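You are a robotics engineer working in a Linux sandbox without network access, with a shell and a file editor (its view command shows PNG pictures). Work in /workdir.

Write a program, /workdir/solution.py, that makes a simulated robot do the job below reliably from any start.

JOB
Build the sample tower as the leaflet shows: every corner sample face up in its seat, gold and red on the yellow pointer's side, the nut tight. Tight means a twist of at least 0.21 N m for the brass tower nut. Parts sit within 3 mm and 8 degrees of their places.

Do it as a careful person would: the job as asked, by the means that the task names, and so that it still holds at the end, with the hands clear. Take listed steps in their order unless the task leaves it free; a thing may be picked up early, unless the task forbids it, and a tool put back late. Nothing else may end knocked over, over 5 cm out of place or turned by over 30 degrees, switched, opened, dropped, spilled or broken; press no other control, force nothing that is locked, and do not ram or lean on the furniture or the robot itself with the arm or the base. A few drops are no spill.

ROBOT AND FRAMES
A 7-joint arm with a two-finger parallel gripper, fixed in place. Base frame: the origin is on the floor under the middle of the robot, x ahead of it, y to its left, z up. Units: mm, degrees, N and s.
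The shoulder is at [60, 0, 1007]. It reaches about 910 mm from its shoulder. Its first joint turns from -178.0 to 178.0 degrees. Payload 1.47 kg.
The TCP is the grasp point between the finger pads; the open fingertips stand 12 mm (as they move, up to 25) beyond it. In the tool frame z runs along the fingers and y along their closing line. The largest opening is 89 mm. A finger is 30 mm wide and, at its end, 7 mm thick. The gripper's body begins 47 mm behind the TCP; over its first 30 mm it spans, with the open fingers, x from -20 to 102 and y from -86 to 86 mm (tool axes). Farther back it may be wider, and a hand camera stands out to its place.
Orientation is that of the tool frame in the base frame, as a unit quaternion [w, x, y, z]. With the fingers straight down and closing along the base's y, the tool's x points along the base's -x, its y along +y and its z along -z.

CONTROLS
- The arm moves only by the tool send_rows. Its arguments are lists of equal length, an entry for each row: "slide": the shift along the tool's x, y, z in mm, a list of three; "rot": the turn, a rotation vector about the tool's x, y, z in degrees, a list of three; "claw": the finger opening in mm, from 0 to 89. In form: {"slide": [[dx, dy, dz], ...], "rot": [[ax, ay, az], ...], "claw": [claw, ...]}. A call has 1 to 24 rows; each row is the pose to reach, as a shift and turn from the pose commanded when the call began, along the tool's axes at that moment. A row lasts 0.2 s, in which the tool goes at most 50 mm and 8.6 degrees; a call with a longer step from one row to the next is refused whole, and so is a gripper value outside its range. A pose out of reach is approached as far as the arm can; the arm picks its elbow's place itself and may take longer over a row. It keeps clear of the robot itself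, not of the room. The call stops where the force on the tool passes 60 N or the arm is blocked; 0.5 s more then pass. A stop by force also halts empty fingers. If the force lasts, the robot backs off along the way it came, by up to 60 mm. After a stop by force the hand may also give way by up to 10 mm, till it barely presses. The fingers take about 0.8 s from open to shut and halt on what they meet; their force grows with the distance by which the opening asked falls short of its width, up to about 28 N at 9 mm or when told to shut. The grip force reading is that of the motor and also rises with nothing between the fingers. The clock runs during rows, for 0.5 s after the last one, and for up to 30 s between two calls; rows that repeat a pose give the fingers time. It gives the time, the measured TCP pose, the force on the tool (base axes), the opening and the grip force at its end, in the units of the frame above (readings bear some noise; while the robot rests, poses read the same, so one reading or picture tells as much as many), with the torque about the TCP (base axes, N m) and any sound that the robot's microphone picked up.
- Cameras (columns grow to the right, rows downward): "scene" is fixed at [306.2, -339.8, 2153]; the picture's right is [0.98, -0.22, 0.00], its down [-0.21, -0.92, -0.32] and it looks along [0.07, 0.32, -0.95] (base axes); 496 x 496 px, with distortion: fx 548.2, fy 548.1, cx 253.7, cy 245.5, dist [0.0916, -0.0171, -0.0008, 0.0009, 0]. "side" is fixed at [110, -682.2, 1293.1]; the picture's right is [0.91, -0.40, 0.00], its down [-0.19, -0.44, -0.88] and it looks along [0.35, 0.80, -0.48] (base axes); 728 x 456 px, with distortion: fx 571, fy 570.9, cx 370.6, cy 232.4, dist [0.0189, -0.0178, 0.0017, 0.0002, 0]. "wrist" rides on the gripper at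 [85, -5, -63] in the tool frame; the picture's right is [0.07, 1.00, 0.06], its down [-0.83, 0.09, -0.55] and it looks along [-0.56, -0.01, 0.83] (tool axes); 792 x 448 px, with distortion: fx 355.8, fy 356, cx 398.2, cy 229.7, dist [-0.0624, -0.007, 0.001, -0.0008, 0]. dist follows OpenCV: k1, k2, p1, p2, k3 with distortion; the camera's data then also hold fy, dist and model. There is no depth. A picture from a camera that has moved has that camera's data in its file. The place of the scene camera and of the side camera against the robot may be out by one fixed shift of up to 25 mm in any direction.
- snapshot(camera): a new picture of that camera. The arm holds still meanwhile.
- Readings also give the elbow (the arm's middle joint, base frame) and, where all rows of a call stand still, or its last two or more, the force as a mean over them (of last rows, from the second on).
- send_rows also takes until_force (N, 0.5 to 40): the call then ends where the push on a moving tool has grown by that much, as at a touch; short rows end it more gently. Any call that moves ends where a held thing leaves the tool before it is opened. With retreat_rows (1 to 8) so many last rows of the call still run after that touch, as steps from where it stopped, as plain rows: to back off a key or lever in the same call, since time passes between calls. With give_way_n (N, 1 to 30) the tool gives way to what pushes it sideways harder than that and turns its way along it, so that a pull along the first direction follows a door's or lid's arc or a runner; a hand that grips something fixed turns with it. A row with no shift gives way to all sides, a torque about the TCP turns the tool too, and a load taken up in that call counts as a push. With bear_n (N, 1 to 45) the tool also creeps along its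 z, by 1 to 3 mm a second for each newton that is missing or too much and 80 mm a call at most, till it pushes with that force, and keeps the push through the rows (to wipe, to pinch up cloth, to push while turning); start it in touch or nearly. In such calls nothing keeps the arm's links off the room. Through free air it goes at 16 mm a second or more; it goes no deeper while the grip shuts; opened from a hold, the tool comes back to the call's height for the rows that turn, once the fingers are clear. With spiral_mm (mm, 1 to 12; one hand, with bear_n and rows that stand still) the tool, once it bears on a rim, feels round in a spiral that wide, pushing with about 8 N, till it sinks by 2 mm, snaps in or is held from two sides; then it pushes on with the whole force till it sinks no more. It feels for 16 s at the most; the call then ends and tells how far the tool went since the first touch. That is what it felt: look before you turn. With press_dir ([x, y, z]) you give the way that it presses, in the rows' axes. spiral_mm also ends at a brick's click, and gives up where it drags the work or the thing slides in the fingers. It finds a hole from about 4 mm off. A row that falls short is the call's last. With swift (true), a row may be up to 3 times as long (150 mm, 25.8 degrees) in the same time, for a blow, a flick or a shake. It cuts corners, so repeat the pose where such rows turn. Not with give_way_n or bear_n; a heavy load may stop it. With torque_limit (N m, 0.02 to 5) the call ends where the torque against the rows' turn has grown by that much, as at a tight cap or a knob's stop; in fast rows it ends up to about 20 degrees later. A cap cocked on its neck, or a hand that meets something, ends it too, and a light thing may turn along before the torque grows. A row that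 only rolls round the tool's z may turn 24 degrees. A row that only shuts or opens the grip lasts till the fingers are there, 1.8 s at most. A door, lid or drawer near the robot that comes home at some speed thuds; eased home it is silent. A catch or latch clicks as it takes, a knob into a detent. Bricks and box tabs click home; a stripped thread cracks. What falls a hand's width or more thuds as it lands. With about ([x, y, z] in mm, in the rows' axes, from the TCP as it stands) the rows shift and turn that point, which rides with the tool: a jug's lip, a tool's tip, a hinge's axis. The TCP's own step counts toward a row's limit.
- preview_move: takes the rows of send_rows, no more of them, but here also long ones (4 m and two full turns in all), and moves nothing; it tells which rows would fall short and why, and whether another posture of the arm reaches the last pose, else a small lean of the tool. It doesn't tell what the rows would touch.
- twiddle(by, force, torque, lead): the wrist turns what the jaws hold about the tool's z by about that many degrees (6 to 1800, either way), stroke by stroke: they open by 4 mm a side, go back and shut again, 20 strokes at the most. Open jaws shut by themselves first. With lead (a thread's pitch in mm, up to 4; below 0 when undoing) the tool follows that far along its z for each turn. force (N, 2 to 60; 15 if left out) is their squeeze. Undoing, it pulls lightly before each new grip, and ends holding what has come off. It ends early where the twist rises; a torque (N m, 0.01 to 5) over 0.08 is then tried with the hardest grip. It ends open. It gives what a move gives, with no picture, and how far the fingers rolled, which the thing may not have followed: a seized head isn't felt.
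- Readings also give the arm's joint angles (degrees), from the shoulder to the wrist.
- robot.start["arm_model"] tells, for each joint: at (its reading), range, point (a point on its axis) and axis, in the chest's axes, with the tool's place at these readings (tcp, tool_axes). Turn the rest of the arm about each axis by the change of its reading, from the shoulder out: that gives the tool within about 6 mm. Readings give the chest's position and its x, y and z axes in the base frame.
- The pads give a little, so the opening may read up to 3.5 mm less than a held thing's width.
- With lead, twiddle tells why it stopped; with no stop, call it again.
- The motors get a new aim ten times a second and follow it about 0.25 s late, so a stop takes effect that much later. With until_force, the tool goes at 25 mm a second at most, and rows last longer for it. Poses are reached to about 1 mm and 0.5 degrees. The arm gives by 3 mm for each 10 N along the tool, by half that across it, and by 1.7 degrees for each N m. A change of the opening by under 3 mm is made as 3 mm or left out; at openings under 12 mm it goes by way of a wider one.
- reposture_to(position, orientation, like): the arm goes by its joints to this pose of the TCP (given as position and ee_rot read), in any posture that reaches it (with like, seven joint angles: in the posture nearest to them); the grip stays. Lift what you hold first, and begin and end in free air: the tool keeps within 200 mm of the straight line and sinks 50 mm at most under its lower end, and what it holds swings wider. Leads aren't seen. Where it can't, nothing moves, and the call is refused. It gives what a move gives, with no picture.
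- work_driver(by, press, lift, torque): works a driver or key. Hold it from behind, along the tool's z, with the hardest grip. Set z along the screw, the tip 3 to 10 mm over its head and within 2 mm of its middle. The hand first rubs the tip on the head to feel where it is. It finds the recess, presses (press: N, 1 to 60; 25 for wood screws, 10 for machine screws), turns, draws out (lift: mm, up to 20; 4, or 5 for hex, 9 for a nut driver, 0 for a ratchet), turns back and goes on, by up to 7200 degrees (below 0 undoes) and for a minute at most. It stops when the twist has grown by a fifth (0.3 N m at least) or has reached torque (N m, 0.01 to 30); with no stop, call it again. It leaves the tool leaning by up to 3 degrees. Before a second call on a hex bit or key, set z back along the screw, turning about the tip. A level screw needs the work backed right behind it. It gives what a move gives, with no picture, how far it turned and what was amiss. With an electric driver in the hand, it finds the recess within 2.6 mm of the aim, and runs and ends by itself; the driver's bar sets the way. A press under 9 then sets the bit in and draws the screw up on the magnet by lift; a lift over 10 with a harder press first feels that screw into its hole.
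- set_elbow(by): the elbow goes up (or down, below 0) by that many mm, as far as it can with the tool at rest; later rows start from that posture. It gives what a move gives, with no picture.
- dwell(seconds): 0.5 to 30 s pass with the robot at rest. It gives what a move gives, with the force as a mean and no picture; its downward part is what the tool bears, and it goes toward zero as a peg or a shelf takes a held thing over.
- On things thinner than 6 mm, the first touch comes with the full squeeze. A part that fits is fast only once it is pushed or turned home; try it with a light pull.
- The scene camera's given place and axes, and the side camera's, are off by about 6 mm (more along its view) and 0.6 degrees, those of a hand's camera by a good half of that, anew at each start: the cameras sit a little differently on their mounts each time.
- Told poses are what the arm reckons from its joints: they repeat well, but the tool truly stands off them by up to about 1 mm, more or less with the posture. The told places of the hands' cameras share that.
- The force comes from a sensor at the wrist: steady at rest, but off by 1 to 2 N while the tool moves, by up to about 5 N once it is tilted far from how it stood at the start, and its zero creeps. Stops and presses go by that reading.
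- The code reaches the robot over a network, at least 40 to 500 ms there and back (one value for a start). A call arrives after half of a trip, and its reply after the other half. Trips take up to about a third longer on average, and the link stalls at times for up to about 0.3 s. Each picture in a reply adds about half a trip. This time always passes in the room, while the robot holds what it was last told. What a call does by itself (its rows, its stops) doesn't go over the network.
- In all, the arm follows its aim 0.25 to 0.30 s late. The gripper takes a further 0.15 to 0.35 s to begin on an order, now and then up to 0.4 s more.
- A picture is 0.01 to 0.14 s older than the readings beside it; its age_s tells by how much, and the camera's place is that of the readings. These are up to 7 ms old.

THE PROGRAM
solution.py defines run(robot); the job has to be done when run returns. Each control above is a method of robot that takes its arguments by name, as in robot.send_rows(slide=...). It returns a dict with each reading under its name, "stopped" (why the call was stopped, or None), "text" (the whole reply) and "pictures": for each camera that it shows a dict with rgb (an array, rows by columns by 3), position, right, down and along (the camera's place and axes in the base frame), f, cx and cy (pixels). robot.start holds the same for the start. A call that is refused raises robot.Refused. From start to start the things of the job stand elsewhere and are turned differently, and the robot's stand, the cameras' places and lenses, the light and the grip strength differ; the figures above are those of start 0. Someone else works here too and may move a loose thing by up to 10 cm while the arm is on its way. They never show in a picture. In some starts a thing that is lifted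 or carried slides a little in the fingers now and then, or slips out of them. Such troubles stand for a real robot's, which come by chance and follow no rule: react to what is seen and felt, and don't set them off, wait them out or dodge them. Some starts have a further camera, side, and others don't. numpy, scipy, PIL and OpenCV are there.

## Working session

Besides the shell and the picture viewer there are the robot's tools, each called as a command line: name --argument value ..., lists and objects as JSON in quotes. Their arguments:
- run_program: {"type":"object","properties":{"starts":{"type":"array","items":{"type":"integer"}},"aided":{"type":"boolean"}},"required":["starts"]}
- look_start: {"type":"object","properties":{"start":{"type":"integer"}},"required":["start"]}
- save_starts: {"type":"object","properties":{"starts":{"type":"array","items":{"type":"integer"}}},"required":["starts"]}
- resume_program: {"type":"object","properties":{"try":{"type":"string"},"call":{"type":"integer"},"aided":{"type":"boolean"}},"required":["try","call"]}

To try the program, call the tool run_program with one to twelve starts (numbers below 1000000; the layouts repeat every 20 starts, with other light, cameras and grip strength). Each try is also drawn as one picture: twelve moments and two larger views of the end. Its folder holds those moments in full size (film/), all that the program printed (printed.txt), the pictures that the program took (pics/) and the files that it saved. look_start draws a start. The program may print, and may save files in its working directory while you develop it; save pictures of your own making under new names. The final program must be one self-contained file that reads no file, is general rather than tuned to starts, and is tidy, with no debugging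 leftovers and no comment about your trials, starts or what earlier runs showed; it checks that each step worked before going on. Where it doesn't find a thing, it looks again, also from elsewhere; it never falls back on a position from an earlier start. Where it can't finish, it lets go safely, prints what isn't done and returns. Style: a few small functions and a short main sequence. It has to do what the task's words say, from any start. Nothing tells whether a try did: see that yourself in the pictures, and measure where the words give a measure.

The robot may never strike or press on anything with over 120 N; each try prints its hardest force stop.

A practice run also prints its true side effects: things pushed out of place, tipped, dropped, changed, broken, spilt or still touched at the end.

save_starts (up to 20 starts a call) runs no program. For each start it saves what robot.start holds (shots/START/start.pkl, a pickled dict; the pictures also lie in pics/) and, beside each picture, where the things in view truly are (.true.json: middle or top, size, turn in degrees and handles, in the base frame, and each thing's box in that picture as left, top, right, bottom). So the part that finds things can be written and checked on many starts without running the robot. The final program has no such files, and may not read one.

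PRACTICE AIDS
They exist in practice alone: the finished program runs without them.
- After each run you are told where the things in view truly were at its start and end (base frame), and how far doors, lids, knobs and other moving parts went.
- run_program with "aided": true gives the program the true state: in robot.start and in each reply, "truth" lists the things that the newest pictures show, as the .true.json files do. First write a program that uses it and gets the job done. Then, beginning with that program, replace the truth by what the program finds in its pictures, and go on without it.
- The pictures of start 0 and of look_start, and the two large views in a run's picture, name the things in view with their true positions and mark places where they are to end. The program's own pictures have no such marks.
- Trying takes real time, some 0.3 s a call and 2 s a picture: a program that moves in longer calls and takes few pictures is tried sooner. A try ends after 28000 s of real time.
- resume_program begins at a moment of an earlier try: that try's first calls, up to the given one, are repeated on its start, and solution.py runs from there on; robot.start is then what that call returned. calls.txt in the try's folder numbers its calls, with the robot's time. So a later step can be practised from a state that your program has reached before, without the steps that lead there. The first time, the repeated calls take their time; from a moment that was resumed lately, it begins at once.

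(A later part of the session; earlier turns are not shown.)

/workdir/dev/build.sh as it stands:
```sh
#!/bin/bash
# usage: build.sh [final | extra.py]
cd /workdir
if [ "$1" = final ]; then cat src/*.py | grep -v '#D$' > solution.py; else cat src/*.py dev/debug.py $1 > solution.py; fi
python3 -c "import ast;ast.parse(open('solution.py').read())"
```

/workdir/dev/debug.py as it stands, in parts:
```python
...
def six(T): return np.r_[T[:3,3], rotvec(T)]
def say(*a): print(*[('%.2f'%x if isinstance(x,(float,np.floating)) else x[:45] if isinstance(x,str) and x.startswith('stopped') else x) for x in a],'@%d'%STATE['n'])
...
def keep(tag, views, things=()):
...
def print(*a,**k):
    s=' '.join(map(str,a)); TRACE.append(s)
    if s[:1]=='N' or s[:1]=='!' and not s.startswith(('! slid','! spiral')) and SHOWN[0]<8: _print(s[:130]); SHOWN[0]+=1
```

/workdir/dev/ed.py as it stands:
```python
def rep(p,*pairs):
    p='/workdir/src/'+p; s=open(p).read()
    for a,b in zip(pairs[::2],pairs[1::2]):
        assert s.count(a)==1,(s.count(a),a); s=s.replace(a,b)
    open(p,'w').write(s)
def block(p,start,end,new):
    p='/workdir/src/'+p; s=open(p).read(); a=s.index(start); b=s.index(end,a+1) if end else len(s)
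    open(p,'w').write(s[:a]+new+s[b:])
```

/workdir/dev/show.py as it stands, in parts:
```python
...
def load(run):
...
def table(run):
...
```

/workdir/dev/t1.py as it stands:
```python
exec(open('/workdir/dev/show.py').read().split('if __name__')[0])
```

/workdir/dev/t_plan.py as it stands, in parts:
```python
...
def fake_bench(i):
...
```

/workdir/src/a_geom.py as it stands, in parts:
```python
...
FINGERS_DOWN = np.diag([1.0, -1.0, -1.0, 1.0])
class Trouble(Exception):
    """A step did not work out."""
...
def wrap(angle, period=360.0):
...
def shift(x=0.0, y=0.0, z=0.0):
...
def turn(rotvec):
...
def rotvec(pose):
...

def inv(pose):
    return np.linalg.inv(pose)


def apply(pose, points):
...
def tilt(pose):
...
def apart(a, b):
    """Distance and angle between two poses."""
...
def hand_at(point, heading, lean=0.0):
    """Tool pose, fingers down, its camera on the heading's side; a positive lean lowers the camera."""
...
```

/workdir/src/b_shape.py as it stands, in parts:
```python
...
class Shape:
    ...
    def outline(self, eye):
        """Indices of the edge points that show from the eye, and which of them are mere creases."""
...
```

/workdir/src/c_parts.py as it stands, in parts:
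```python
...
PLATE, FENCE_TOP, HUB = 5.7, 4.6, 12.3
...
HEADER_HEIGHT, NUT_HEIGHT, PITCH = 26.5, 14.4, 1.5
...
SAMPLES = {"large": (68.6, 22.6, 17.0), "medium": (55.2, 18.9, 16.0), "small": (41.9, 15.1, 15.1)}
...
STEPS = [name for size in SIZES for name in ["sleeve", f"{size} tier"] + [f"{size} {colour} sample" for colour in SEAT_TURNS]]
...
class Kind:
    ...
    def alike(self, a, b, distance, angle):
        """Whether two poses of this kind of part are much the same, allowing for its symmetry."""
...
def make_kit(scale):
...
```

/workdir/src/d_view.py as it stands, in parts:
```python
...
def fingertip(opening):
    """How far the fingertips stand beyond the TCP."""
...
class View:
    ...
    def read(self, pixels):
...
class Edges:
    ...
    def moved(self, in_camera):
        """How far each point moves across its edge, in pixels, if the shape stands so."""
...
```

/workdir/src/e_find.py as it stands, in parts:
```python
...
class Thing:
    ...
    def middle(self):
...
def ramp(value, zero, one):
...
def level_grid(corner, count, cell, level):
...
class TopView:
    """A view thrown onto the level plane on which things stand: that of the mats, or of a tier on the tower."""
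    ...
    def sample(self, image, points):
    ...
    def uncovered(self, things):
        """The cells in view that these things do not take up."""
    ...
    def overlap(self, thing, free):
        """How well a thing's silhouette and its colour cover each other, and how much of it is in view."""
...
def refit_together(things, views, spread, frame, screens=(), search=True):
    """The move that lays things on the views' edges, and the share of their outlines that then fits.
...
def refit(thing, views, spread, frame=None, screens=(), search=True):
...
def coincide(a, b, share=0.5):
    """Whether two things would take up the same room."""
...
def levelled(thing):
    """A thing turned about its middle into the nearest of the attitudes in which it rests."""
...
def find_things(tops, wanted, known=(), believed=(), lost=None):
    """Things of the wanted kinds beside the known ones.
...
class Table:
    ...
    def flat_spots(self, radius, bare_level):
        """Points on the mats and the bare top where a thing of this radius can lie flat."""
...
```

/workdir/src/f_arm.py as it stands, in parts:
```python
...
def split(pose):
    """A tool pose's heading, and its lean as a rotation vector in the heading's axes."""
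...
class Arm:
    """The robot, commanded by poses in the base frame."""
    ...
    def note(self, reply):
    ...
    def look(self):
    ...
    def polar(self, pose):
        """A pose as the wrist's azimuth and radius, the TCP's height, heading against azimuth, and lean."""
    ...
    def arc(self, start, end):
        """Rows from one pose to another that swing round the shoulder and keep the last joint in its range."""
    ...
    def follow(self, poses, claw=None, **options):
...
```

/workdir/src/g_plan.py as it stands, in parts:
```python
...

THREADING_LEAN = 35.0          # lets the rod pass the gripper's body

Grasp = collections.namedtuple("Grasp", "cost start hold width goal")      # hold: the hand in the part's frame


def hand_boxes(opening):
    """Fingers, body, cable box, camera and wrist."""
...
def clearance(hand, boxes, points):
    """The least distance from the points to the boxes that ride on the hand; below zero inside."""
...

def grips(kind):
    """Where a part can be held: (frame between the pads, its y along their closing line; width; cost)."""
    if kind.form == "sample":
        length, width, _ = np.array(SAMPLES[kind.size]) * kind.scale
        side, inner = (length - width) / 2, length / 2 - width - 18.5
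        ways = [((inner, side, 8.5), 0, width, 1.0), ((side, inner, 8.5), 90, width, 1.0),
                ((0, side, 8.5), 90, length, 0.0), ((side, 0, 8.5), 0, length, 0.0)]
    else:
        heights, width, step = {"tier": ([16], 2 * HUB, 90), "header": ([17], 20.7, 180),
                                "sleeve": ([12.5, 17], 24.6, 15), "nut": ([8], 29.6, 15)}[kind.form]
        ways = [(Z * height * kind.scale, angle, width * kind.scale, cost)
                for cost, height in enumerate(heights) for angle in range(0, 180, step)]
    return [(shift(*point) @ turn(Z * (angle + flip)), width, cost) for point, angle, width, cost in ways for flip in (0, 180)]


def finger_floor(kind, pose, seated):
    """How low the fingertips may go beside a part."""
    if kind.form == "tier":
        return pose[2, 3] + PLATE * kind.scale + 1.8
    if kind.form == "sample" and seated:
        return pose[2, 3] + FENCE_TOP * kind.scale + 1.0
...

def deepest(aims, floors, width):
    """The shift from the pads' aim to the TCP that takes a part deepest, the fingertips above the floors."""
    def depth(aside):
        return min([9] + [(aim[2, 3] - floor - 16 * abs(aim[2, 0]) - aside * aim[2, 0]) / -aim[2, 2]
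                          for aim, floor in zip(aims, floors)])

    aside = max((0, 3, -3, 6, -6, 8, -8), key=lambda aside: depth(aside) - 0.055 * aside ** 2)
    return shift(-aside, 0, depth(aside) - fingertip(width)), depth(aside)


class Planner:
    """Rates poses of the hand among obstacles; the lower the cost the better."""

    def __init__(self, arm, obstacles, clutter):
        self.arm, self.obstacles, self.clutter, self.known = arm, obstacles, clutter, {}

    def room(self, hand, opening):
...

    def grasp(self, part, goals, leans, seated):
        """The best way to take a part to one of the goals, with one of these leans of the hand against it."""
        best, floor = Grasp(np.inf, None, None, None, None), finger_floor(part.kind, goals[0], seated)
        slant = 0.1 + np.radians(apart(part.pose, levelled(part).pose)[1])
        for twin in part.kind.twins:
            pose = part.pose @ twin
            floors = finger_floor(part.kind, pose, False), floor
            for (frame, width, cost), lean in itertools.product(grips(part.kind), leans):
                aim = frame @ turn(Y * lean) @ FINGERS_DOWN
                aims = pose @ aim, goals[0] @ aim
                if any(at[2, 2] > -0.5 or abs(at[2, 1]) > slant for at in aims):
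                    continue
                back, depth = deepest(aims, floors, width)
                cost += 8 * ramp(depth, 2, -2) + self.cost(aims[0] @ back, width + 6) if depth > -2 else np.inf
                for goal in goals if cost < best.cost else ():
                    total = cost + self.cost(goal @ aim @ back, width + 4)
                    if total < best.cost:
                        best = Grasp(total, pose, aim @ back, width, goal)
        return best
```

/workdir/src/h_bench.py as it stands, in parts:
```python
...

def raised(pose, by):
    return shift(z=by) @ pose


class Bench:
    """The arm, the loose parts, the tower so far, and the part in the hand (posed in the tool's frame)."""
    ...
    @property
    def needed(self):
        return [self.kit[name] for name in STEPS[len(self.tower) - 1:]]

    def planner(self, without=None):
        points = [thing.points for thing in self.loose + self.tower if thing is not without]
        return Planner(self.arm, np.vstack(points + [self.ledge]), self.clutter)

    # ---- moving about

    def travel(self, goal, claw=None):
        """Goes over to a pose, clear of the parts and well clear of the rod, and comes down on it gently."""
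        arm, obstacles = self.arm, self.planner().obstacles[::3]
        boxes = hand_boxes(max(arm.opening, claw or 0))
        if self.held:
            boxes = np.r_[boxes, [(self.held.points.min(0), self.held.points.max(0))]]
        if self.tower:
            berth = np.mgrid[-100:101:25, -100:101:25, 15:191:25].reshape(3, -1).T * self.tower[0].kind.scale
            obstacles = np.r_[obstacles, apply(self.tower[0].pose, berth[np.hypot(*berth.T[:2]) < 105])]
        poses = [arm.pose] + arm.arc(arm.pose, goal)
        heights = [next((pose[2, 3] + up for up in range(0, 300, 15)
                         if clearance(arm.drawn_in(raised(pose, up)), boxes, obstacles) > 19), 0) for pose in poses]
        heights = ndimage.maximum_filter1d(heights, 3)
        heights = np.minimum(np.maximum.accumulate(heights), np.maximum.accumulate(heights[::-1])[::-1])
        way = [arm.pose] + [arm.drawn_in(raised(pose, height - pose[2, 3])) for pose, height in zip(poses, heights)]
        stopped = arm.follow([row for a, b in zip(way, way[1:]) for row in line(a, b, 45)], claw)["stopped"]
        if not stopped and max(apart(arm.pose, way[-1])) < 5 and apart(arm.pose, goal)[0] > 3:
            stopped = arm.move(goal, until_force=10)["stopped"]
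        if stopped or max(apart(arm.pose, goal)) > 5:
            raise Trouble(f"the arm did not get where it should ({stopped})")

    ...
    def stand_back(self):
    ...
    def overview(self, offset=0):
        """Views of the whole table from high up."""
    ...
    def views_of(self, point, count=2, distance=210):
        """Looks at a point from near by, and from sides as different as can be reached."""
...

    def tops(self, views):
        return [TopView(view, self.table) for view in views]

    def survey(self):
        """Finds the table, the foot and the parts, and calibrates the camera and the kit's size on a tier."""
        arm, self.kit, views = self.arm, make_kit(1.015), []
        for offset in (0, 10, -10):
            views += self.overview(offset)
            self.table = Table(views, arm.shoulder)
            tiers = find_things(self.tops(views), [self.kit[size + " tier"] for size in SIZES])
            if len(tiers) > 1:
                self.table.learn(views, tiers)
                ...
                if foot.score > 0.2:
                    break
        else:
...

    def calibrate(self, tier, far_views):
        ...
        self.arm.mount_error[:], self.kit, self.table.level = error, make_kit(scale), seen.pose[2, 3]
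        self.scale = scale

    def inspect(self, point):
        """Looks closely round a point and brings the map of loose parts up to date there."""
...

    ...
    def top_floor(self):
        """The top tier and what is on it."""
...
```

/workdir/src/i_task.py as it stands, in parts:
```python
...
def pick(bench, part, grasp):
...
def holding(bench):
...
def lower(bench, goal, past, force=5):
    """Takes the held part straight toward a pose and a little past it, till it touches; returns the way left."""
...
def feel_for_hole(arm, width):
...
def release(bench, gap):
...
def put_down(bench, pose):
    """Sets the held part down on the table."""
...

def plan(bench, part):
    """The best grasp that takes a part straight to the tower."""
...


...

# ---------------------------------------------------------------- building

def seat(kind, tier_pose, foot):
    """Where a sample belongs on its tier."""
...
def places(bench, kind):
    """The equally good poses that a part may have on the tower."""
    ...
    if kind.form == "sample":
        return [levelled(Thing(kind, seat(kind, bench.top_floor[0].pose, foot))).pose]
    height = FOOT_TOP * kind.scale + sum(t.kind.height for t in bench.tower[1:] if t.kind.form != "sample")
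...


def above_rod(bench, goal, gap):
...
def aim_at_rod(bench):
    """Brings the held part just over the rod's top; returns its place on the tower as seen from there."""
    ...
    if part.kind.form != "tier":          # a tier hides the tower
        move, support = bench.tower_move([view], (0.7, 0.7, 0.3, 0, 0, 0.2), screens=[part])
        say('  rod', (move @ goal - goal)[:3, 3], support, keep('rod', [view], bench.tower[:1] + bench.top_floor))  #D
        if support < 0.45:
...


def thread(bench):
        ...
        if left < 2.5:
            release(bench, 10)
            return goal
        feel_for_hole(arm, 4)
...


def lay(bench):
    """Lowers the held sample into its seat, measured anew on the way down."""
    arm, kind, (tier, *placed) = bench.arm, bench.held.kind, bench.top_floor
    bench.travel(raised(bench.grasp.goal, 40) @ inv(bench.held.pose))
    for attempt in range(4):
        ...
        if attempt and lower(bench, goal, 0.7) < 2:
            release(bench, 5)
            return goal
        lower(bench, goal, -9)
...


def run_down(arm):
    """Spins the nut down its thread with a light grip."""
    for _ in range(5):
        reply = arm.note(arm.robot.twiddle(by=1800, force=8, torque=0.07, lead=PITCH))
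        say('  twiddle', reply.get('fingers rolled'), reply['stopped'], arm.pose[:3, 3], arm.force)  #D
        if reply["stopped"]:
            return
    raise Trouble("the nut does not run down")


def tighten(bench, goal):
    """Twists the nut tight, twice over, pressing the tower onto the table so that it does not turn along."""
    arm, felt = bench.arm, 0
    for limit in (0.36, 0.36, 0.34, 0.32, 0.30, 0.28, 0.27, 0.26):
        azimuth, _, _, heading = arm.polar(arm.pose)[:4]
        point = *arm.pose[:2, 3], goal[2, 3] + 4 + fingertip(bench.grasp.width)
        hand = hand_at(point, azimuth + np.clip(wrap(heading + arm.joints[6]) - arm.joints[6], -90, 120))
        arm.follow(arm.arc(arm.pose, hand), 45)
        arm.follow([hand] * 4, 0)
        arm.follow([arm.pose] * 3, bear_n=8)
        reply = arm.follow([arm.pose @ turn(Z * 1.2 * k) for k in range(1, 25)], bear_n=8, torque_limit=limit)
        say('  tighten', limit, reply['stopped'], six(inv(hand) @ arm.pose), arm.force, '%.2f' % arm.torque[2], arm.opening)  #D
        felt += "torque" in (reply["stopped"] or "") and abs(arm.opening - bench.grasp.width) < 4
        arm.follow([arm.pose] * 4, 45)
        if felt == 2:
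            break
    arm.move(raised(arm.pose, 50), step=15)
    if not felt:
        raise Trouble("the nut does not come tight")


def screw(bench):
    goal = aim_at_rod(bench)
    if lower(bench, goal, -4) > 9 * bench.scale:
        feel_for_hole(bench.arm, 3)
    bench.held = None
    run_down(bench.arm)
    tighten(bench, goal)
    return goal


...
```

View /workdir/v/a.png

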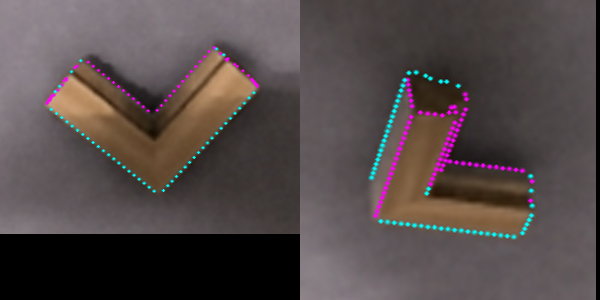

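```bash
cd /workdir && grep -h 'twiddle\|tighten' runs/017_start{5,14}/trace.txt | cut -c1-150; cat > /tmp/p.py <<'E'
import sys; sys.path.insert(0,'dev')
from ed import *
rep('g_plan.py','''THREADING_LEAN = 35.0          # lets the rod pass the gripper's body

Grasp = collections.namedtuple("Grasp", "cost start hold width goal")      # hold: the hand in the part's frame
''','''LEANS = {"sleeve": [35], "tier": [35], "sample": [0], "header": [0, -20, 20], "nut": [0]}   # 35 lets the rod pass the gripper
REGRASP_LEANS = [quarter + lean for quarter in range(0, 360, 90) for lean in (0, 25, 40, 50, 65)]

Grasp = collections.namedtuple("Grasp", "cost start hold width goal", defaults=[None] * 4)    # hold: the hand in the part's frame
''')
block('g_plan.py','def grips','def deepest','''def grips(kind):
    """Where a part can be held: (frame between the pads, its y along their closing line; width; cost)."""
    if kind.form == "sample":
        length, width, _ = np.array(SAMPLES[kind.size]) * kind.scale
        side, inner = (length - width) / 2, length / 2 - width - 18.5
        ways = [(shift(inner, side, 8.5), 0, width, 1), (shift(side, inner, 8.5), 90, width, 1),
                (shift(0, side, 8.5), 90, length, 0), (shift(side, 0, 8.5), 0, length, 0)]
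    else:
        heights, width, step = {"tier": ([16], 2 * HUB, 90), "header": ([17], 20.7, 180),
                                "sleeve": ([12.5, 17], 24.6, 15), "nut": ([8], 29.6, 15)}[kind.form]
        ways = [(shift(z=height * kind.scale), angle, width * kind.scale, cost)
                for cost, height in enumerate(heights) for angle in range(0, 180, step)]
    if kind.form == "sleeve":
        ways.append((shift(z=kind.height / 2) @ turn(Y * -90), 90, kind.height, 0))
    if kind.form == "header":
        ways.append((shift(z=kind.height / 2), 90, 68 * kind.scale, 2))
    return [(frame @ turn(Z * (angle + flip)), width, cost) for frame, angle, width, cost in ways for flip in (0, 180)]


''')
rep('g_plan.py','''    def __init__(self, arm, obstacles, clutter):
        self.arm, self.obstacles, self.clutter, self.known = arm, obstacles, clutter, {}
''','''    def __init__(self, arm, obstacles, clutter, level):
        self.arm, self.obstacles, self.clutter, self.level, self.known = arm, obstacles, clutter, level, {}
''')
block('g_plan.py','    def grasp(self',None,'''    def finger_floor(self, kind, pose):
        """How low the fingertips may go beside a part."""
        bottom = apply(pose, kind.blob.corners)[:, 2].min()
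        if kind.form == "tier":
            return pose[2, 3] + PLATE * kind.scale + 1.8
        return bottom + (FENCE_TOP * kind.scale + 1 if kind.form == "sample" and bottom > self.level + 25 else 2.5)

    def takes(self, part, goal, leans):
        """The ways to pick a part up that can leave it in the goal's attitude, with these leans of the hand against it."""
        kind, slant, found = part.kind, 0.1 + np.radians(apart(part.pose, levelled(part).pose)[1]), []
        for twin, (frame, width, cost), lean in itertools.product(kind.twins, grips(kind), leans):
            start, aim = part.pose @ twin, frame @ turn(Y * lean) @ FINGERS_DOWN
            aims = start @ aim, goal @ aim
            if all(at[2, 2] < -0.5 and at[2, 0] > -0.69 and abs(at[2, 1]) < slant for at in aims):
                back, depth = deepest(aims, [self.finger_floor(kind, pose) for pose in (start, goal)], width)
                if depth > -2 and clearance(aim @ back, hand_boxes(width + 2), kind.blob.points) > 0:
                    cost += 8 * ramp(depth, 2, -2) + 0.3 * (lean != leans[0]) + self.descent(start @ aim @ back, width + 6, 38)
                    found.append(Grasp(cost, start, aim @ back, width))
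        return sorted((take for take in found if take.cost < 40), key=lambda take: take.cost)

    def descent(self, hand, opening, drop):
        return max(self.cost(hand, opening), self.cost(raised(hand, drop), opening))

    def best(self, takes, goals, drop):
        """The best of these ways to bring a part down on one of the goals from so far above it."""
        best = Grasp(np.inf)
        for take, goal in itertools.product(takes, goals):
            if take.cost < best.cost:
                cost = take.cost + self.descent(goal @ take.hold, take.width + 4, drop)
                best = take._replace(cost=cost, goal=goal) if cost < best.cost else best
        return best


''')
rep('a_geom.py','def inv(pose):','''def raised(pose, by):
    return shift(z=by) @ pose


def inv(pose):''')
block('h_bench.py','def raised','    # ---- moving about','''def top_floor(tower):
    """The top tier and what is on it."""
    tiers = [k for k, thing in enumerate(tower) if thing.kind.form == "tier"]
    return tower[tiers[-1]:] if tiers else []


def tower_move(tower, views, spread, start=np.eye(4), screens=()):
    """How the tower has moved from where it is believed to be, and how well that fits the views."""
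    tower = [Thing(thing.kind, start @ thing.pose) for thing in tower]
    marks = [thing for thing in tower[:1] + top_floor(tower) if thing.kind.form != "sample"]
    move, support = refit_together(marks, views, spread, shift(*tower[0].pose[:3, 3]), tower + list(screens))
    return move @ start, support


class Bench:
    """The arm, the loose parts, the tower so far, and the part in the hand (posed in the tool's frame)."""

    def __init__(self, robot):
        self.arm, self.table, self.kit = Arm(robot), None, make_kit(1.015)
        self.loose, self.doubtful, self.tower, self.lost_at = [], [], [], []
        self.held, self.grasp, self.tight = None, None, False
        self.clutter = self.ledge = np.zeros((0, 3))

    @property
    def needed(self):
        return [self.kit[name] for name in STEPS[len(self.tower[1:]):]]

    def obstacles(self, without=None):
        return np.vstack([thing.points for thing in self.loose + self.tower if thing is not without] + [self.ledge])

    def planner(self, without=None):
        return Planner(self.arm, self.obstacles(without), self.clutter, self.table.level)

''')
rep('h_bench.py','self.planner().obstacles[::3]','self.obstacles()[::3]',
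'''        if self.tower:
            berth''','''        if self.tower and not (self.held and self.held.kind.form == "sample"):
            berth''',
'arm, self.kit, views = self.arm, make_kit(1.015), []','arm, views = self.arm, []',
'''        self.scale = scale
''','''        self.scale = scale  #D
''',
'''    def tops(self, views):
        return [TopView(view, self.table) for view in views]''','''    def tops(self, views, level=None):
        return [TopView(view, self.table, level) for view in views]''')
block('h_bench.py','    def inspect(self',None,'''    def update(self, tops, lost):
        self.loose = find_things(tops, self.needed, self.tower + self.doubtful, self.loose, lost)

    def inspect(self, point, lost=None):
        """Looks closely round a point, on the table or on the top tier, and brings the map up to date there."""
        views, floor = self.views_of(point), top_floor(self.tower)
        if floor and point[2] > floor[0].pose[2, 3]:
            tops, kind = self.tops(views, floor[0].pose[2, 3] + PLATE), self.needed[0]
            there = [thing for thing in self.loose if coincide(thing, floor[0], 0.3)]
            found = [thing for thing in find_things(tops, [kind], floor[1:], there, lost) if coincide(thing, floor[0], 0.3)]
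            self.loose = found + [thing for thing in self.loose if thing not in there]
        else:
            tops, grid = self.tops(views), level_grid(point[:2] - 90, 60, 3.0, self.table.level)
            self.update(tops, lost)
            votes = sum((top.sample(top.uncovered(self.loose) * (0.3 - top.masks["table"]), grid) for top in tops), np.zeros((60, 60)))
            self.ledge = grid[ndimage.binary_opening(votes > 0, iterations=2)]          # a mat stands above the bare top
        say(' inspect', point, len(self.loose), '/', len(self.needed), keep('inspect', views, self.loose))  #D

    def measure(self, kind):
        """Looks closely at the likeliest part of this kind on the map; returns it if it is there."""
        for _ in range(3):
            guess = max((t for t in self.loose if t.kind is kind), key=lambda t: t.score - 0.001 * tilt(t.pose), default=None)
            if guess is None:
                break
            self.inspect(guess.middle, kind if tilt(guess.pose) > 45 else None)
            self.loose = [thing for thing in self.loose if thing is not guess]
            for thing in self.loose:
                if thing.kind is kind and np.linalg.norm(thing.middle - guess.middle) < 40:
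                    say('! weak ' * (thing.score < .7) + kind.name, 'at', thing.pose[:3, 3], 'tilt', tilt(thing.pose), thing.score)  #D
                    return thing
            say('! not there', kind.name, guess.middle)  #D
        return None

    def search(self, kind):
        """Looks for a part where it was lost, then all over the table and round the tower; yields after each look."""
        while self.lost_at:
            point = self.lost_at.pop(0)
            if sum(thing.kind is kind and thing.score > 0.7 for thing in self.loose) < self.needed.count(kind):
                self.inspect(point, kind)
        yield
        for offset in (-5, 5):
            say('! overview for', kind.name)  #D
            yield self.update(self.tops(self.overview(offset)), kind)
            for tier in top_floor(self.tower)[:1]:
                yield self.inspect(tier.middle + 6 * offset * Y, kind)
            for angle in range(0, 360, 120):
                yield self.inspect(apply(self.tower[0].pose @ turn(Z * (angle + 6 * offset)), (130, 0, 10)), kind)

    def locate(self, kind):
        """Finds a loose part of this kind; takes one that fits poorly only if there is no better."""
        self.doubtful = []
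        for _ in self.search(kind):
            part = self.measure(kind)
            if part and part.score > 0.7:
                return part
            if part:
                self.loose.remove(part)
                self.doubtful.append(part)
        self.loose, self.doubtful = self.loose + self.doubtful, []
        part = self.measure(kind)
        if not part:
            raise Trouble(f"the {kind.name} was not found")
        return part

    def measure_tower(self, count=2, newcomers=()):
        """Measures the tower, with or without these parts, searching for it if it has been moved; returns the views."""
        def best(views, spread, starts):
            moves = [tower_move(tower, views, spread, start) for tower in towers for start in starts]
            return max(moves, key=lambda move: move[1])

        towers = [self.tower + list(newcomers)] + [self.tower] * any(thing.kind.form != "sample" for thing in newcomers)
        for attempt in range(4):
            foot, top = towers[0][0].pose, towers[0][-1].pose
            views = self.views_of(apply(foot, Z * max(110, (top - foot)[2, 3])), count, 230 + 40 * attempt)
            move, support = best(views, (2, 2, 0.5 if towers[0][1:] else 2, 0, 0, 1.5), [np.eye(4)])
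            supports = [best([view], (0.7, 0.7, 0.5, 0, 0, 0.3), [move])[1] for view in views]
            say('  tower', six(inv(foot) @ move @ foot), *supports, keep('tower', views, [Thing(t.kind, move @ t.pose) for t in self.tower[:1] + top_floor(towers[0])]))  #D
            if min(supports) < 0.5:
                starts = [shift(x, y) for x in range(-100, 101, 20) for y in range(-100, 101, 20) if np.hypot(x, y) < 115]
                move, support = best(views[-1:], (8, 8, 0, 0, 0, 8), starts)
                say('! tower search', six(inv(foot) @ move @ foot), support)  #D
            for thing in towers[0] if support > 0.4 else ():
                thing.pose = move @ thing.pose
            if min(supports) >= 0.5:
                return views
        raise Trouble("the tower was not found")


''')
block('i_task.py','def plan(bench','# ---------------------------------------------------------------- building','''def plan(bench, planner, part):
    """The best grasp that takes a part straight to the tower."""
    goals = places(bench, part.kind)
    drop = 40 if part.kind.form == "sample" else (above_rod(bench, goals[0], 32) - goals[0])[2, 3]
    return planner.best(planner.takes(part, goals[0], LEANS[part.kind.form]), goals, drop)


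def free_poses(bench, part, rest):
    """Poses in which a part could rest so on the table, clear of all else; the handiest first."""
    kind, (attitude, period) = part.kind, rest
    standing = np.vstack([thing.points for thing in bench.loose + bench.tower if thing is not part] + [bench.clutter])[::2]
    box = np.array([(kind.blob.corners.min(0), kind.blob.corners.max(0))])
    spots = bench.table.flat_spots(kind.radius, bench.tower[0].pose[2, 3])
    spots = spots[cKDTree(standing[:, :2]).query(spots[:, :2])[0] > max(0.7 * kind.radius + 8, min(kind.radius + 30, 70))]
    way = np.abs(np.linalg.norm((spots - bench.arm.shoulder)[:, :2], axis=1) - 500) + 0.3 * np.linalg.norm(spots - part.middle, axis=1)
    for spot in spots[np.argsort(way + 80 * (spots[:, 2] != bench.table.level))[:60]]:
        for angle in range(0, period or 1, 15 if kind.form == "tier" else 45):
            pose = shift(*spot) @ turn(Z * angle) @ attitude
            if clearance(pose, box, standing * (1, 1, 0) + Z * spot[2]) > 7:
                yield pose


def plan_regrasp(bench, planner, part):
    """A grasp that sets a part down where, or how, it can be taken better; its cost includes the step after."""
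    def onward(moved):
        cost = plan(bench, planner, moved).cost
        if cost > 10 and tilt(moved.pose) > 45:
            uprights = [shift(*moved.middle[:2], bench.table.level) @ turn(Z * angle) for angle in range(0, 360, 45)]
            cost = min(cost, 10 + planner.best(planner.takes(moved, uprights[0], REGRASP_LEANS), uprights, 30).cost)
        return cost

    best = Grasp(np.inf)
    for rest in part.kind.rests if tilt(part.pose) > 45 else part.kind.rests[:1]:
        takes = planner.takes(part, rest[0], REGRASP_LEANS)[:20]
        for tried, pose in enumerate(free_poses(bench, part, rest) if takes else ()):
            grasp = planner.best(takes, [pose], 30)
            if grasp.cost < best.cost:
                best = min(best, grasp._replace(cost=grasp.cost + onward(Thing(part.kind, pose))), key=lambda way: way.cost)
            if best.cost < 2 + 0.2 * tried:
                break
    return best


''')
rep('i_task.py','bench.top_floor[0].pose, foot','top_floor(bench.tower)[0].pose, foot',
 'bench.tower_move([view], (0.7, 0.7, 0.3, 0, 0, 0.2), screens=[part])','tower_move(bench.tower, [view], (0.7, 0.7, 0.3, 0, 0, 0.2), screens=[part])',
 "bench.tower[:1] + bench.top_floor))  #D","bench.tower[:1] + top_floor(bench.tower)))  #D",
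 'bench.held.kind, bench.top_floor\n','bench.held.kind, top_floor(bench.tower)\n',
 '''            release(bench, 10)
            return goal''','''            release(bench, 10)
            return''','''            release(bench, 5)
            return goal''','''            release(bench, 5)
            return''')
block('i_task.py','def run_down',None,'''def run_down(arm):
    """Spins the nut down its thread with a light grip, till it stops at the first stroke."""
    for _ in range(7):
        reply = arm.note(arm.robot.twiddle(by=1800, force=8, torque=0.07, lead=PITCH))
        say('  twiddle', reply.get('fingers rolled'), reply['stopped'], arm.pose[:3, 3], arm.force)  #D
        if reply["stopped"] and abs(reply["fingers rolled"]) < 60:
            return
    raise Trouble("the nut does not run down")


def twist(bench, goal, torque, push):
    """Turns the nut on a little while pressing the tower onto the table; tells whether the twist rose to the torque."""
    arm = bench.arm
    azimuth, _, _, heading = arm.polar(arm.pose)[:4]
    hand = hand_at(apply(goal, Z * (4 + fingertip(bench.grasp.width))),
                   azimuth + np.clip(wrap(heading + arm.joints[6]) - arm.joints[6], -120, 120))
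    arm.follow(arm.arc(arm.pose, raised(hand, 8)), 45)
    arm.move(hand)
    arm.follow([hand] * 4, 0)
    reply = arm.follow([arm.pose @ turn(Z * max(0, 2 * k)) for k in range(-2, 11)], bear_n=push, torque_limit=torque)
    say('  tighten', torque, push, reply['stopped'], six(inv(hand) @ arm.pose), arm.force, '%.2f' % arm.torque[2], arm.opening)  #D
    felt = "torque" in (reply["stopped"] or "") and abs(arm.opening - bench.grasp.width) < 4
    arm.follow([arm.pose] * 3, 45)
    arm.move(raised(arm.pose, 15))
    return felt


def screw(bench):
    """Puts the held nut on the stud, runs it down and twists it tight, pressing harder if the tower turns along."""
    arm, goal = bench.arm, aim_at_rod(bench)
    if lower(bench, goal, -4) > 9 * bench.held.kind.scale:
        feel_for_hole(arm, 3)
    bench.held, felt, turned = None, 0, 0.0
    run_down(arm)
    for torque in (0.30, 0.33, 0.30, 0.30, 0.28, 0.27, 0.26, 0.25):
        felt += twist(bench, goal, torque, min(4.5 + 0.4 * turned, 9))
        move, _ = tower_move(bench.tower, [arm.look()], (1, 1, 0.3, 0, 0, 5), screens=[Thing(bench.kit["nut"], goal)])
        for thing in bench.tower:
            thing.pose = move @ thing.pose
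        bench.tight, turned = felt > 0, turned + abs(rotvec(move)[2])
        say('  turned', turned, _)  #D
        if felt == 2 or turned > 15:
            break


def install(bench, kind):
    """Takes a part to the tower, first setting it down afresh as often as that is needed."""
    for _ in range(5):
        part = bench.locate(kind)
        planner = bench.planner(part)
        grasp = plan(bench, planner, part)
        detour = plan_regrasp(bench, planner, part) if grasp.cost > 7 else Grasp(np.inf)
        say('  plan', grasp.cost, grasp.width, detour.cost)  #D
        if grasp.cost < min(detour.cost + 4, 30):
            pick(bench, part, grasp)
            return {"sample": lay, "nut": screw}.get(kind.form, thread)(bench)
        if detour.cost > 45:
            break
        say('! regrasp', kind.name, tilt(part.pose), tilt(detour.goal), detour.goal[:3, 3])  #D
        pick(bench, part, detour)
        put_down(bench, detour.goal)
    raise Trouble(f"there is no way to take the {kind.name}")


def back_off(bench):
    """Puts back what the hand still holds, or else notes where it was lost, and withdraws."""
    arm = bench.arm
    arm.note(arm.robot.dwell(seconds=1.0))
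    if holding(bench):
        try:
            put_down(bench, bench.grasp.start)
        except Trouble:
            arm.note(arm.robot.dwell(seconds=1.0))
    if holding(bench):
        arm.move(raised(arm.pose, -300), until_force=4)
    if bench.held:
        below = np.r_[apply(arm.pose, bench.held.middle)[:2], bench.table.level]
        bench.held, bench.lost_at = None, [below] + [tier.middle for tier in top_floor(bench.tower)[:1]]
    arm.follow([arm.pose] * 3, min(89, arm.opening + 6))
    bench.stand_back()


def check(bench, kind, least):
    """Counts a part to the tower if it is seen in its place, with at least that share of its outline."""
    part = Thing(kind, places(bench, kind)[0])
    views, coloured = bench.measure_tower(newcomers=[part]), True
    if kind.form == "sample":
        tier, *placed = top_floor(bench.tower)
        tier.pose = refit(tier, views, (0.7, 0.7, 0.5, 1, 1, 1.5), screens=bench.tower[:1] + placed + [part]).pose
        part.pose = seat(kind, tier.pose, bench.tower[0])
        coloured = max(top.overlap(part, top.uncovered(placed))[0] for top in bench.tops(views, part.pose[2, 3])) > 0.25
        say('  tier on foot', six(inv(bench.tower[0].pose) @ tier.pose), 'colour', *[top.overlap(part, top.uncovered(placed))[0] for top in bench.tops(views, part.pose[2, 3])])  #D
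    seen = refit(part, views, (1.5, 1.5, 2, 2, 2, 2), screens=bench.tower)
    say('  CHECK', six(inv(part.pose) @ seen.pose), seen.score, least, keep('check', views[:1], [seen]))  #D
    if coloured and seen.score > least and kind.alike(part.pose, seen.pose, 2.5, 4.5):
        bench.tower, bench.lost_at = bench.tower + [seen], []
        return True
    bench.lost_at.append(seen.middle)
    return False


def add(bench, kind):
    """Adds a part to the tower, trying again after a mishap."""
    for _ in range(6):
        try:
            if abs(bench.arm.joints[2]) > 60:
                bench.stand_back()
            install(bench, kind)
            least = 0.5
        except (Trouble, bench.arm.robot.Refused) as trouble:
            print(f"Trouble with the {kind.name}: {trouble}")
            say('!', bench.arm.reply['t'], kind.name, ':', str(trouble)[:70], bench.arm.pose[:3, 3].round(), bench.arm.opening)  #D
            back_off(bench)
            least = 0.68
        if check(bench, kind, least):
            return
        say('! not in place' * (least < .6))  #D
    raise Trouble(f"the {kind.name} could not be put in its place")


def run(robot):
    bench = Bench(robot)
    STATE['bench'] = bench  #D
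    try:
        bench.survey()
        bench.measure_tower(3)
        while bench.needed:
            add(bench, bench.needed[0])
        bench.stand_back()
    except (Trouble, robot.Refused) as trouble:
        print("Stopped:", trouble)
        bench.arm.move(raised(bench.arm.pose, 40), min(89, bench.arm.opening + 6), until_force=10)
    undone = [kind.name for kind in bench.needed] + ["tightening the nut"] * (not bench.tight)
    print("Not done: " + ", ".join(undone) if undone else "The tower is built and the nut is tight.")
''')
E
python3 /tmp/p.py; sed -i "s/if s\[:1\]=='N' or/if s[:1] in 'NS' and s or s[:3]=='The' or/" dev/debug.py
cat > dev/t3.py <<'E'
exec(open('dev/t_plan.py').read().split('if __name')[0])
import types
for i in map(int,sys.argv[1:]):
    b=fake_bench(i); out=[]; b.table=types.SimpleNamespace(level=np.median([t.pose[2,3] for t in b.loose])); t0=time.time()
    for n in STEPS:
        c=[t for t in b.loose if t.kind.name==n]
        if c:
            g=plan(b,b.planner(c[0]),c[0]); b.loose.remove(c[0])
            if g.cost>3.5: out.append(f'{n[:9]} {g.cost:.1f}')
        b.tower.append(Thing(b.kit[n],places(b,b.kit[n])[0]))
    print(i,'%.0fs'%(time.time()-t0),*out,sep='; ')
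E
python3 dev/t3.py $(seq 0 9) > /tmp/a.txt 2>&1 & python3 dev/t3.py $(seq 10 19); wait; cat /tmp/a.txt
```

```text
  twiddle 1060.00 None [667.  260.8 954.7] [-0.3  0.9 -0.3] @570
  twiddle 890.00 None [667.1 260.3 952.2] [-0.2  0.9 -0.6] @571
  twiddle 668.00 the twist at the wrist rose to the torque asked for [666.8 261.3 950. ] [-0.3  1.1 -1. ] @572
  tighten 0.36 None [ 0.3 -0.7  4.6  0.6  0.3 28.5] [-3.3 -1.3  7.3] 0.20 30.00 @576
  tighten 0.36 None [-0.1 -1.   3.7  0.4 -0.3 28.5] [-3.   0.4  7.4] 0.23 30.00 @581
  tighten 0.34 stopped in row 24: the torque grew by the amo [ 0.  -1.3  4.4  0.1 -0.2 27.1] [-0.9  1.3 -0.4] -0.08 29.60 @586
  tighten 0.32 None [-0.3 -1.1  4.2  0.4  0.  28.5] [0.3 1.3 7.6] 0.14 29.60 @591
  tighten 0.30 None [-0.1 -0.1  3.9  0.1 -0.2 28.1] [-3.4 -0.1  7.6] 0.22 29.60 @596
  tighten 0.28 stopped in row 16: the torque grew by the amo [ 0.  -0.1  2.5  0.4 -0.1 16.5] [-0.4  1.6  0.4] -0.14 30.00 @601
  twiddle 990.00 None [496.4  42.6 942. ] [ 1.  -0.5  0. ] @542
  twiddle 900.00 None [496.4  42.6 939.8] [ 1.  -0.6 -0.2] @543
  twiddle 84.00 the twist at the wrist rose to the torque asked for [496.1  42.6 939.3] [ 1.2 -0.3  0.2] @544
  tighten 0.36 None [-0.5 -0.6  0.   0.2  0.3 28.1] [-4.4 -1.5  8.8] 0.22 30.10 @548
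  tighten 0.36 stopped in row 14: the torque grew by the amo [-0.6 -0.3  1.3  0.3  0.2 14.6] [ 1.8 -0.2  0.9] -0.24 30.10 @553
  tighten 0.34 stopped in row 12: the torque grew by the amo [-1.  -0.3  1.5  0.2  0.2 13.2] [ 0.9 -1.3  0.8] -0.05 30.10 @558
10; 2s
11; 1s
12; 2s
13; 2s
14; 2s
15; 1s; small tie inf
16; 1s; large tie inf
17; 1s
18; 2s
19; 1s
0; 2s
1; 2s
2; 1s; large tie inf
3; 1s
4; 1s; small tie inf
5; 1s; large tie inf
6; 1s
7; 2s
8; 1s
9; 1s
```

```bash
cd /workdir && cat > dev/t9.py <<'E'
exec(open('/workdir/dev/t1.py').read())
exec(open('dev/t_plan.py').read().split('if __name')[0].split('\n',1)[1])
say=print; keep=lambda *a:''
def bench_at(run,ks,n_done):
    L,kit=load(run); b=fake_bench(int(run.split('start')[1])%20); b.kit=kit; b.table=table(run)
    b.tower=[[th for g,v,th in L[:ks[0]] if g=='tower'][-1][0]]+[th[0] for g,v,th in L[:ks[0]] if g=='check'][:n_done]
    b.loose=[Thing(t.kind,t.pose,.8) for t in L[ks[0]][2]]; b.views_of=lambda *a:[L[k][1] for k in ks]
    return b
if __name__=='__main__':
  print([int(np.linalg.norm((fake_bench(i).tower[0].pose[:2,3]-(60,0)))) for i in range(20)])
  for run,ks,n,p in(('017_start4',(135,136),12,(320,645,760)),('017_start15',(168,169),14,(618,92,754))):
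    b=bench_at(run,ks,n); kind=b.needed[0]; b.loose=[t for t in b.loose if t.kind.name!='small gold sample']; b.inspect(np.array(p,float),kind); part=[t for t in b.loose if t.kind is kind][0]
    for _ in range(3):
        t0=time.time(); pl=b.planner(part); g=plan(b,pl,part)
        print(kind.name,part.pose[:3,3],'tilt %.0f direct %.1f'%(tilt(part.pose),g.cost))
        if g.cost<7: break
        d=plan_regrasp(b,pl,part); print('  %.0fs'%(time.time()-t0),d.cost,d.width,split(d.start@d.hold),split(d.goal@d.hold),d.hold[:3,3])
        b.loose.remove(part); part=Thing(kind,d.goal,.8); b.loose.append(part); b.ledge=b.ledge[:0]
E
python3 dev/t9.py
```

```text
[441, 406, 539, 454, 554, 611, 555, 391, 563, 488, 477, 585, 485, 488, 438, 594, 536, 540, 409, 555]
 inspect [320. 645. 760.] 7 / 8 
sleeve [320.71 634.53 760.8 ] tilt 90 direct inf
  1s 4.045787302185156 23.882932180310313 (np.float64(91.64026632164617), array([-0., -0.,  0.])) (np.float64(135.0), array([ 0., -0.,  0.])) [-16.02   0.    16.5 ]
sleeve [373.83 394.17 769.69] tilt 90 direct 2.4
 inspect [618.  92. 754.] 5 / 6 
small white sample [642.75  -0.6  770.03] tilt 180 direct inf
  3s 21.867346718388657 15.181015799559775 (np.float64(56.66422830791767), array([-0., 40.,  0.])) (np.float64(-90.00000000000001), array([ -0., -50.,   0.])) [-23.42  13.47 -16.82]
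small white sample [558.3  -94.41 775.22] tilt 90 direct inf
  1s 3.6501568647364677 15.181015799559775 (np.float64(89.99999999999999), array([  0., -50.,   0.])) (np.float64(-135.00000000000003), array([-0., 40.,  0.])) [-21.89  13.47  32.  ]
small white sample [558.3  -78.   754.16] tilt 0 direct 0.0
```

```bash
cd /workdir; dev/build.sh; python3 -m pyflakes solution.py 2>&1 | head
```

```text
python3.13: No module named pyflakes
```

run_program --starts '[4,15]'

```text
start 4: the program crashed; ended at 108 s after 49 calls; force stops 0; side effects: none; picture: runs/020_start4/film.png
truly, at the start (base frame, mm): tower foot middle [563.0, 198.0, 841.0], turned -75.0 degrees; black sleeve middle [320.0, 645.0, 760.0], turned -179.0 degrees; large tier middle [498.0, 596.0, 768.0], turned -108.0 degrees; large gold corner sample middle [545.0, 19.0, 767.0], turned -57.0 degrees; large red corner sample middle [739.0, 38.0, 766.0], turned 10.0 degrees; large blue corner sample middle [445.0, 1.0, 767.0], turned 133.0 degrees; large white corner sample middle [634.0, 14.0, 767.0], turned -51.0 degrees; black sleeve middle [350.0, 532.0, 768.0], turned -65.0 degrees; medium tier middle [387.0, 328.0, 768.0], turned -26.0 degrees; medium gold corner sample middle [688.0, -108.0, 766.0], turned 161.0 degrees; medium red corner sample middle [455.0, -95.0, 766.0], turned -158.0 degrees; medium blue corner sample middle [547.0, -99.0, 766.0], turned -54.0 degrees; medium white corner sample middle [615.0, -71.0, 766.0], turned -7.0 degrees; black sleeve middle [500.0, 413.0, 768.0], turned 122.0 degrees; small tier middle [590.0, 395.0, 768.0], turned -160.0 degrees; small gold corner sample middle [478.0, -177.0, 766.0], turned -39.0 degrees
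truly, at the end (base frame, mm): tower foot middle [563.0, 198.0, 841.0], turned -75.0 degrees; black sleeve middle [320.0, 645.0, 760.0], turned -179.0 degrees; large tier middle [498.0, 596.0, 768.0], turned -108.0 degrees; large gold corner sample middle [545.0, 19.0, 767.0], turned -57.0 degrees; large red corner sample middle [739.0, 38.0, 766.0], turned 10.0 degrees; large blue corner sample middle [445.0, 1.0, 767.0], turned 133.0 degrees; large white corner sample middle [634.0, 14.0, 767.0], turned -51.0 degrees; black sleeve middle [350.0, 532.0, 768.0], turned -65.0 degrees; medium tier middle [387.0, 328.0, 768.0], turned -26.0 degrees; medium gold corner sample middle [688.0, -108.0, 766.0], turned 161.0 degrees; medium red corner sample middle [455.0, -95.0, 766.0], turned -158.0 degrees; medium blue corner sample middle [547.0, -99.0, 766.0], turned -54.0 degrees; medium white corner sample middle [615.0, -71.0, 766.0], turned -7.0 degrees; black sleeve middle [500.0, 413.0, 768.0], turned 122.0 degrees; small tier middle [590.0, 395.0, 768.0], turned -160.0 degrees; small gold corner sample middle [478.0, -177.0, 766.0], turned -39.0 degrees
Traceback (most recent call last):
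  File "solution.py", line 1594, in run
    try: _run(Spy(robot))
         ~~~~^^^^^^^^^^^^
  File "solution.py", line 1565, in run
    add(bench, bench.needed[0])
    ~~~^^^^^^^^^^^^^^^^^^^^^^^^
  File "solution.py", line 1545, in add
    install(bench, kind)
    ~~~~~~~^^^^^^^^^^^^^
  File "solution.py", line 1486, in install
    part = bench.locate(kind)
  File "solution.py", line 1203, in locate
    part = self.measure(kind)
  File "solution.py", line 1179, in measure
    say('! weak ' * (thing.score < .7) + kind.name, 'at', thing.pose[:3, 3], 'tilt', tilt(thing.pose), thing.score)  #D
        ~~~~~~~~~~^~~~~~~~~~~~~~~~~~~~
TypeError: can't multiply sequence by non-int of type 'numpy.bool'
wall 90 cpu 35
Traceback (most recent call last):
  File "solution.py", line 1594, in run
    try: _run(Spy(robot))
         ~~~~^^^^^^^^^^^^
  File "solution.py", line 1565, in run
    add(bench, bench.needed[0])
    ~~~^^^^^^^^^^^^^^^^^^^^^^^^
  File "solution.py", line 1545, in add
    install(bench, kind)
    ~~~~~~~^^^^^^^^^^^^^
  File "solution.py", line 1486, in install
    part = bench.locate(kind)
  File "solution.py", line 1203, in locate
    part = self.measure(kind)
  File "solution.py", line 1179, in measure
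    say('! weak ' * (thing.score < .7) + kind.name, 'at', thing.pose[:3, 3], 'tilt', tilt(thing.pose), thing.score)  #D
        ~~~~~~~~~~^~~~~~~~~~~~~~~~~~~~
TypeError: can't multiply sequence by non-int of type 'numpy.bool'

start 15: the program crashed; ended at 129 s after 53 calls; force stops 0; side effects: none; picture: runs/020_start15/film.png
truly, at the start (base frame, mm): tower foot middle [577.0, 267.0, 842.0], turned -92.0 degrees; black sleeve middle [280.0, 639.0, 766.0], turned 142.0 degrees; large tier middle [507.0, 645.0, 766.0], turned -163.0 degrees; large gold corner sample middle [531.0, 76.0, 763.0], turned -30.0 degrees; large red corner sample middle [711.0, 111.0, 762.0], turned -130.0 degrees; large blue corner sample middle [595.0, 97.0, 763.0], turned -15.0 degrees; large white corner sample middle [466.0, 59.0, 763.0], turned -30.0 degrees; black sleeve middle [289.0, 559.0, 766.0], turned 176.0 degrees; medium tier middle [386.0, 430.0, 766.0], turned -70.0 degrees; medium gold corner sample middle [697.0, -26.0, 763.0], turned -75.0 degrees; medium red corner sample middle [563.0, -34.0, 763.0], turned -30.0 degrees; medium blue corner sample middle [620.0, 3.0, 763.0], turned -5.0 degrees; medium white corner sample middle [496.0, -47.0, 763.0], turned -9.0 degrees; black sleeve middle [292.0, 495.0, 766.0], turned -160.0 degrees; small tier middle [581.0, 463.0, 766.0], turned 121.0 degrees; small gold corner sample middle [487.0, -181.0, 762.0], turned 84.0 degrees
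truly, at the end (base frame, mm): tower foot middle [577.0, 267.0, 842.0], turned -92.0 degrees; black sleeve middle [280.0, 639.0, 766.0], turned 142.0 degrees; large tier middle [507.0, 645.0, 766.0], turned -163.0 degrees; large gold corner sample middle [531.0, 76.0, 763.0], turned -30.0 degrees; large red corner sample middle [711.0, 111.0, 762.0], turned -130.0 degrees; large blue corner sample middle [595.0, 97.0, 763.0], turned -15.0 degrees; large white corner sample middle [466.0, 59.0, 763.0], turned -30.0 degrees; black sleeve middle [289.0, 559.0, 766.0], turned 176.0 degrees; medium tier middle [386.0, 430.0, 766.0], turned -70.0 degrees; medium gold corner sample middle [697.0, -26.0, 763.0], turned -75.0 degrees; medium red corner sample middle [563.0, -34.0, 763.0], turned -30.0 degrees; medium blue corner sample middle [620.0, 3.0, 763.0], turned -5.0 degrees; medium white corner sample middle [496.0, -47.0, 763.0], turned -9.0 degrees; black sleeve middle [292.0, 495.0, 766.0], turned -160.0 degrees; small tier middle [581.0, 463.0, 766.0], turned 121.0 degrees; small gold corner sample middle [487.0, -181.0, 762.0], turned 84.0 degrees
Traceback (most recent call last):
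  File "solution.py", line 1594, in run
    try: _run(Spy(robot))
         ~~~~^^^^^^^^^^^^
  File "solution.py", line 1565, in run
    add(bench, bench.needed[0])
    ~~~^^^^^^^^^^^^^^^^^^^^^^^^
  File "solution.py", line 1545, in add
    install(bench, kind)
    ~~~~~~~^^^^^^^^^^^^^
  File "solution.py", line 1486, in install
    part = bench.locate(kind)
  File "solution.py", line 1203, in locate
    part = self.measure(kind)
  File "solution.py", line 1179, in measure
    say('! weak ' * (thing.score < .7) + kind.name, 'at', thing.pose[:3, 3], 'tilt', tilt(thing.pose), thing.score)  #D
        ~~~~~~~~~~^~~~~~~~~~~~~~~~~~~~
TypeError: can't multiply sequence by non-int of type 'numpy.bool'
wall 91 cpu 27
Traceback (most recent call last):
  File "solution.py", line 1594, in run
    try: _run(Spy(robot))
         ~~~~^^^^^^^^^^^^
  File "solution.py", line 1565, in run
    add(bench, bench.needed[0])
    ~~~^^^^^^^^^^^^^^^^^^^^^^^^
  File "solution.py", line 1545, in add
    install(bench, kind)
    ~~~~~~~^^^^^^^^^^^^^
  File "solution.py", line 1486, in install
    part = bench.locate(kind)
  File "solution.py", line 1203, in locate
    part = self.measure(kind)
  File "solution.py", line 1179, in measure
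    say('! weak ' * (thing.score < .7) + kind.name, 'at', thing.pose[:3, 3], 'tilt', tilt(thing.pose), thing.score)  #D
        ~~~~~~~~~~^~~~~~~~~~~~~~~~~~~~
TypeError: can't multiply sequence by non-int of type 'numpy.bool'
```

```bash
cd /workdir && sed -i "s/'! weak ' \* (thing.score < .7)/'! weak ' * bool(thing.score < .7)/" src/h_bench.py && sed -i "/except Exception: traceback/d" dev/debug.py && dev/build.sh
```

```text
(no output)
```

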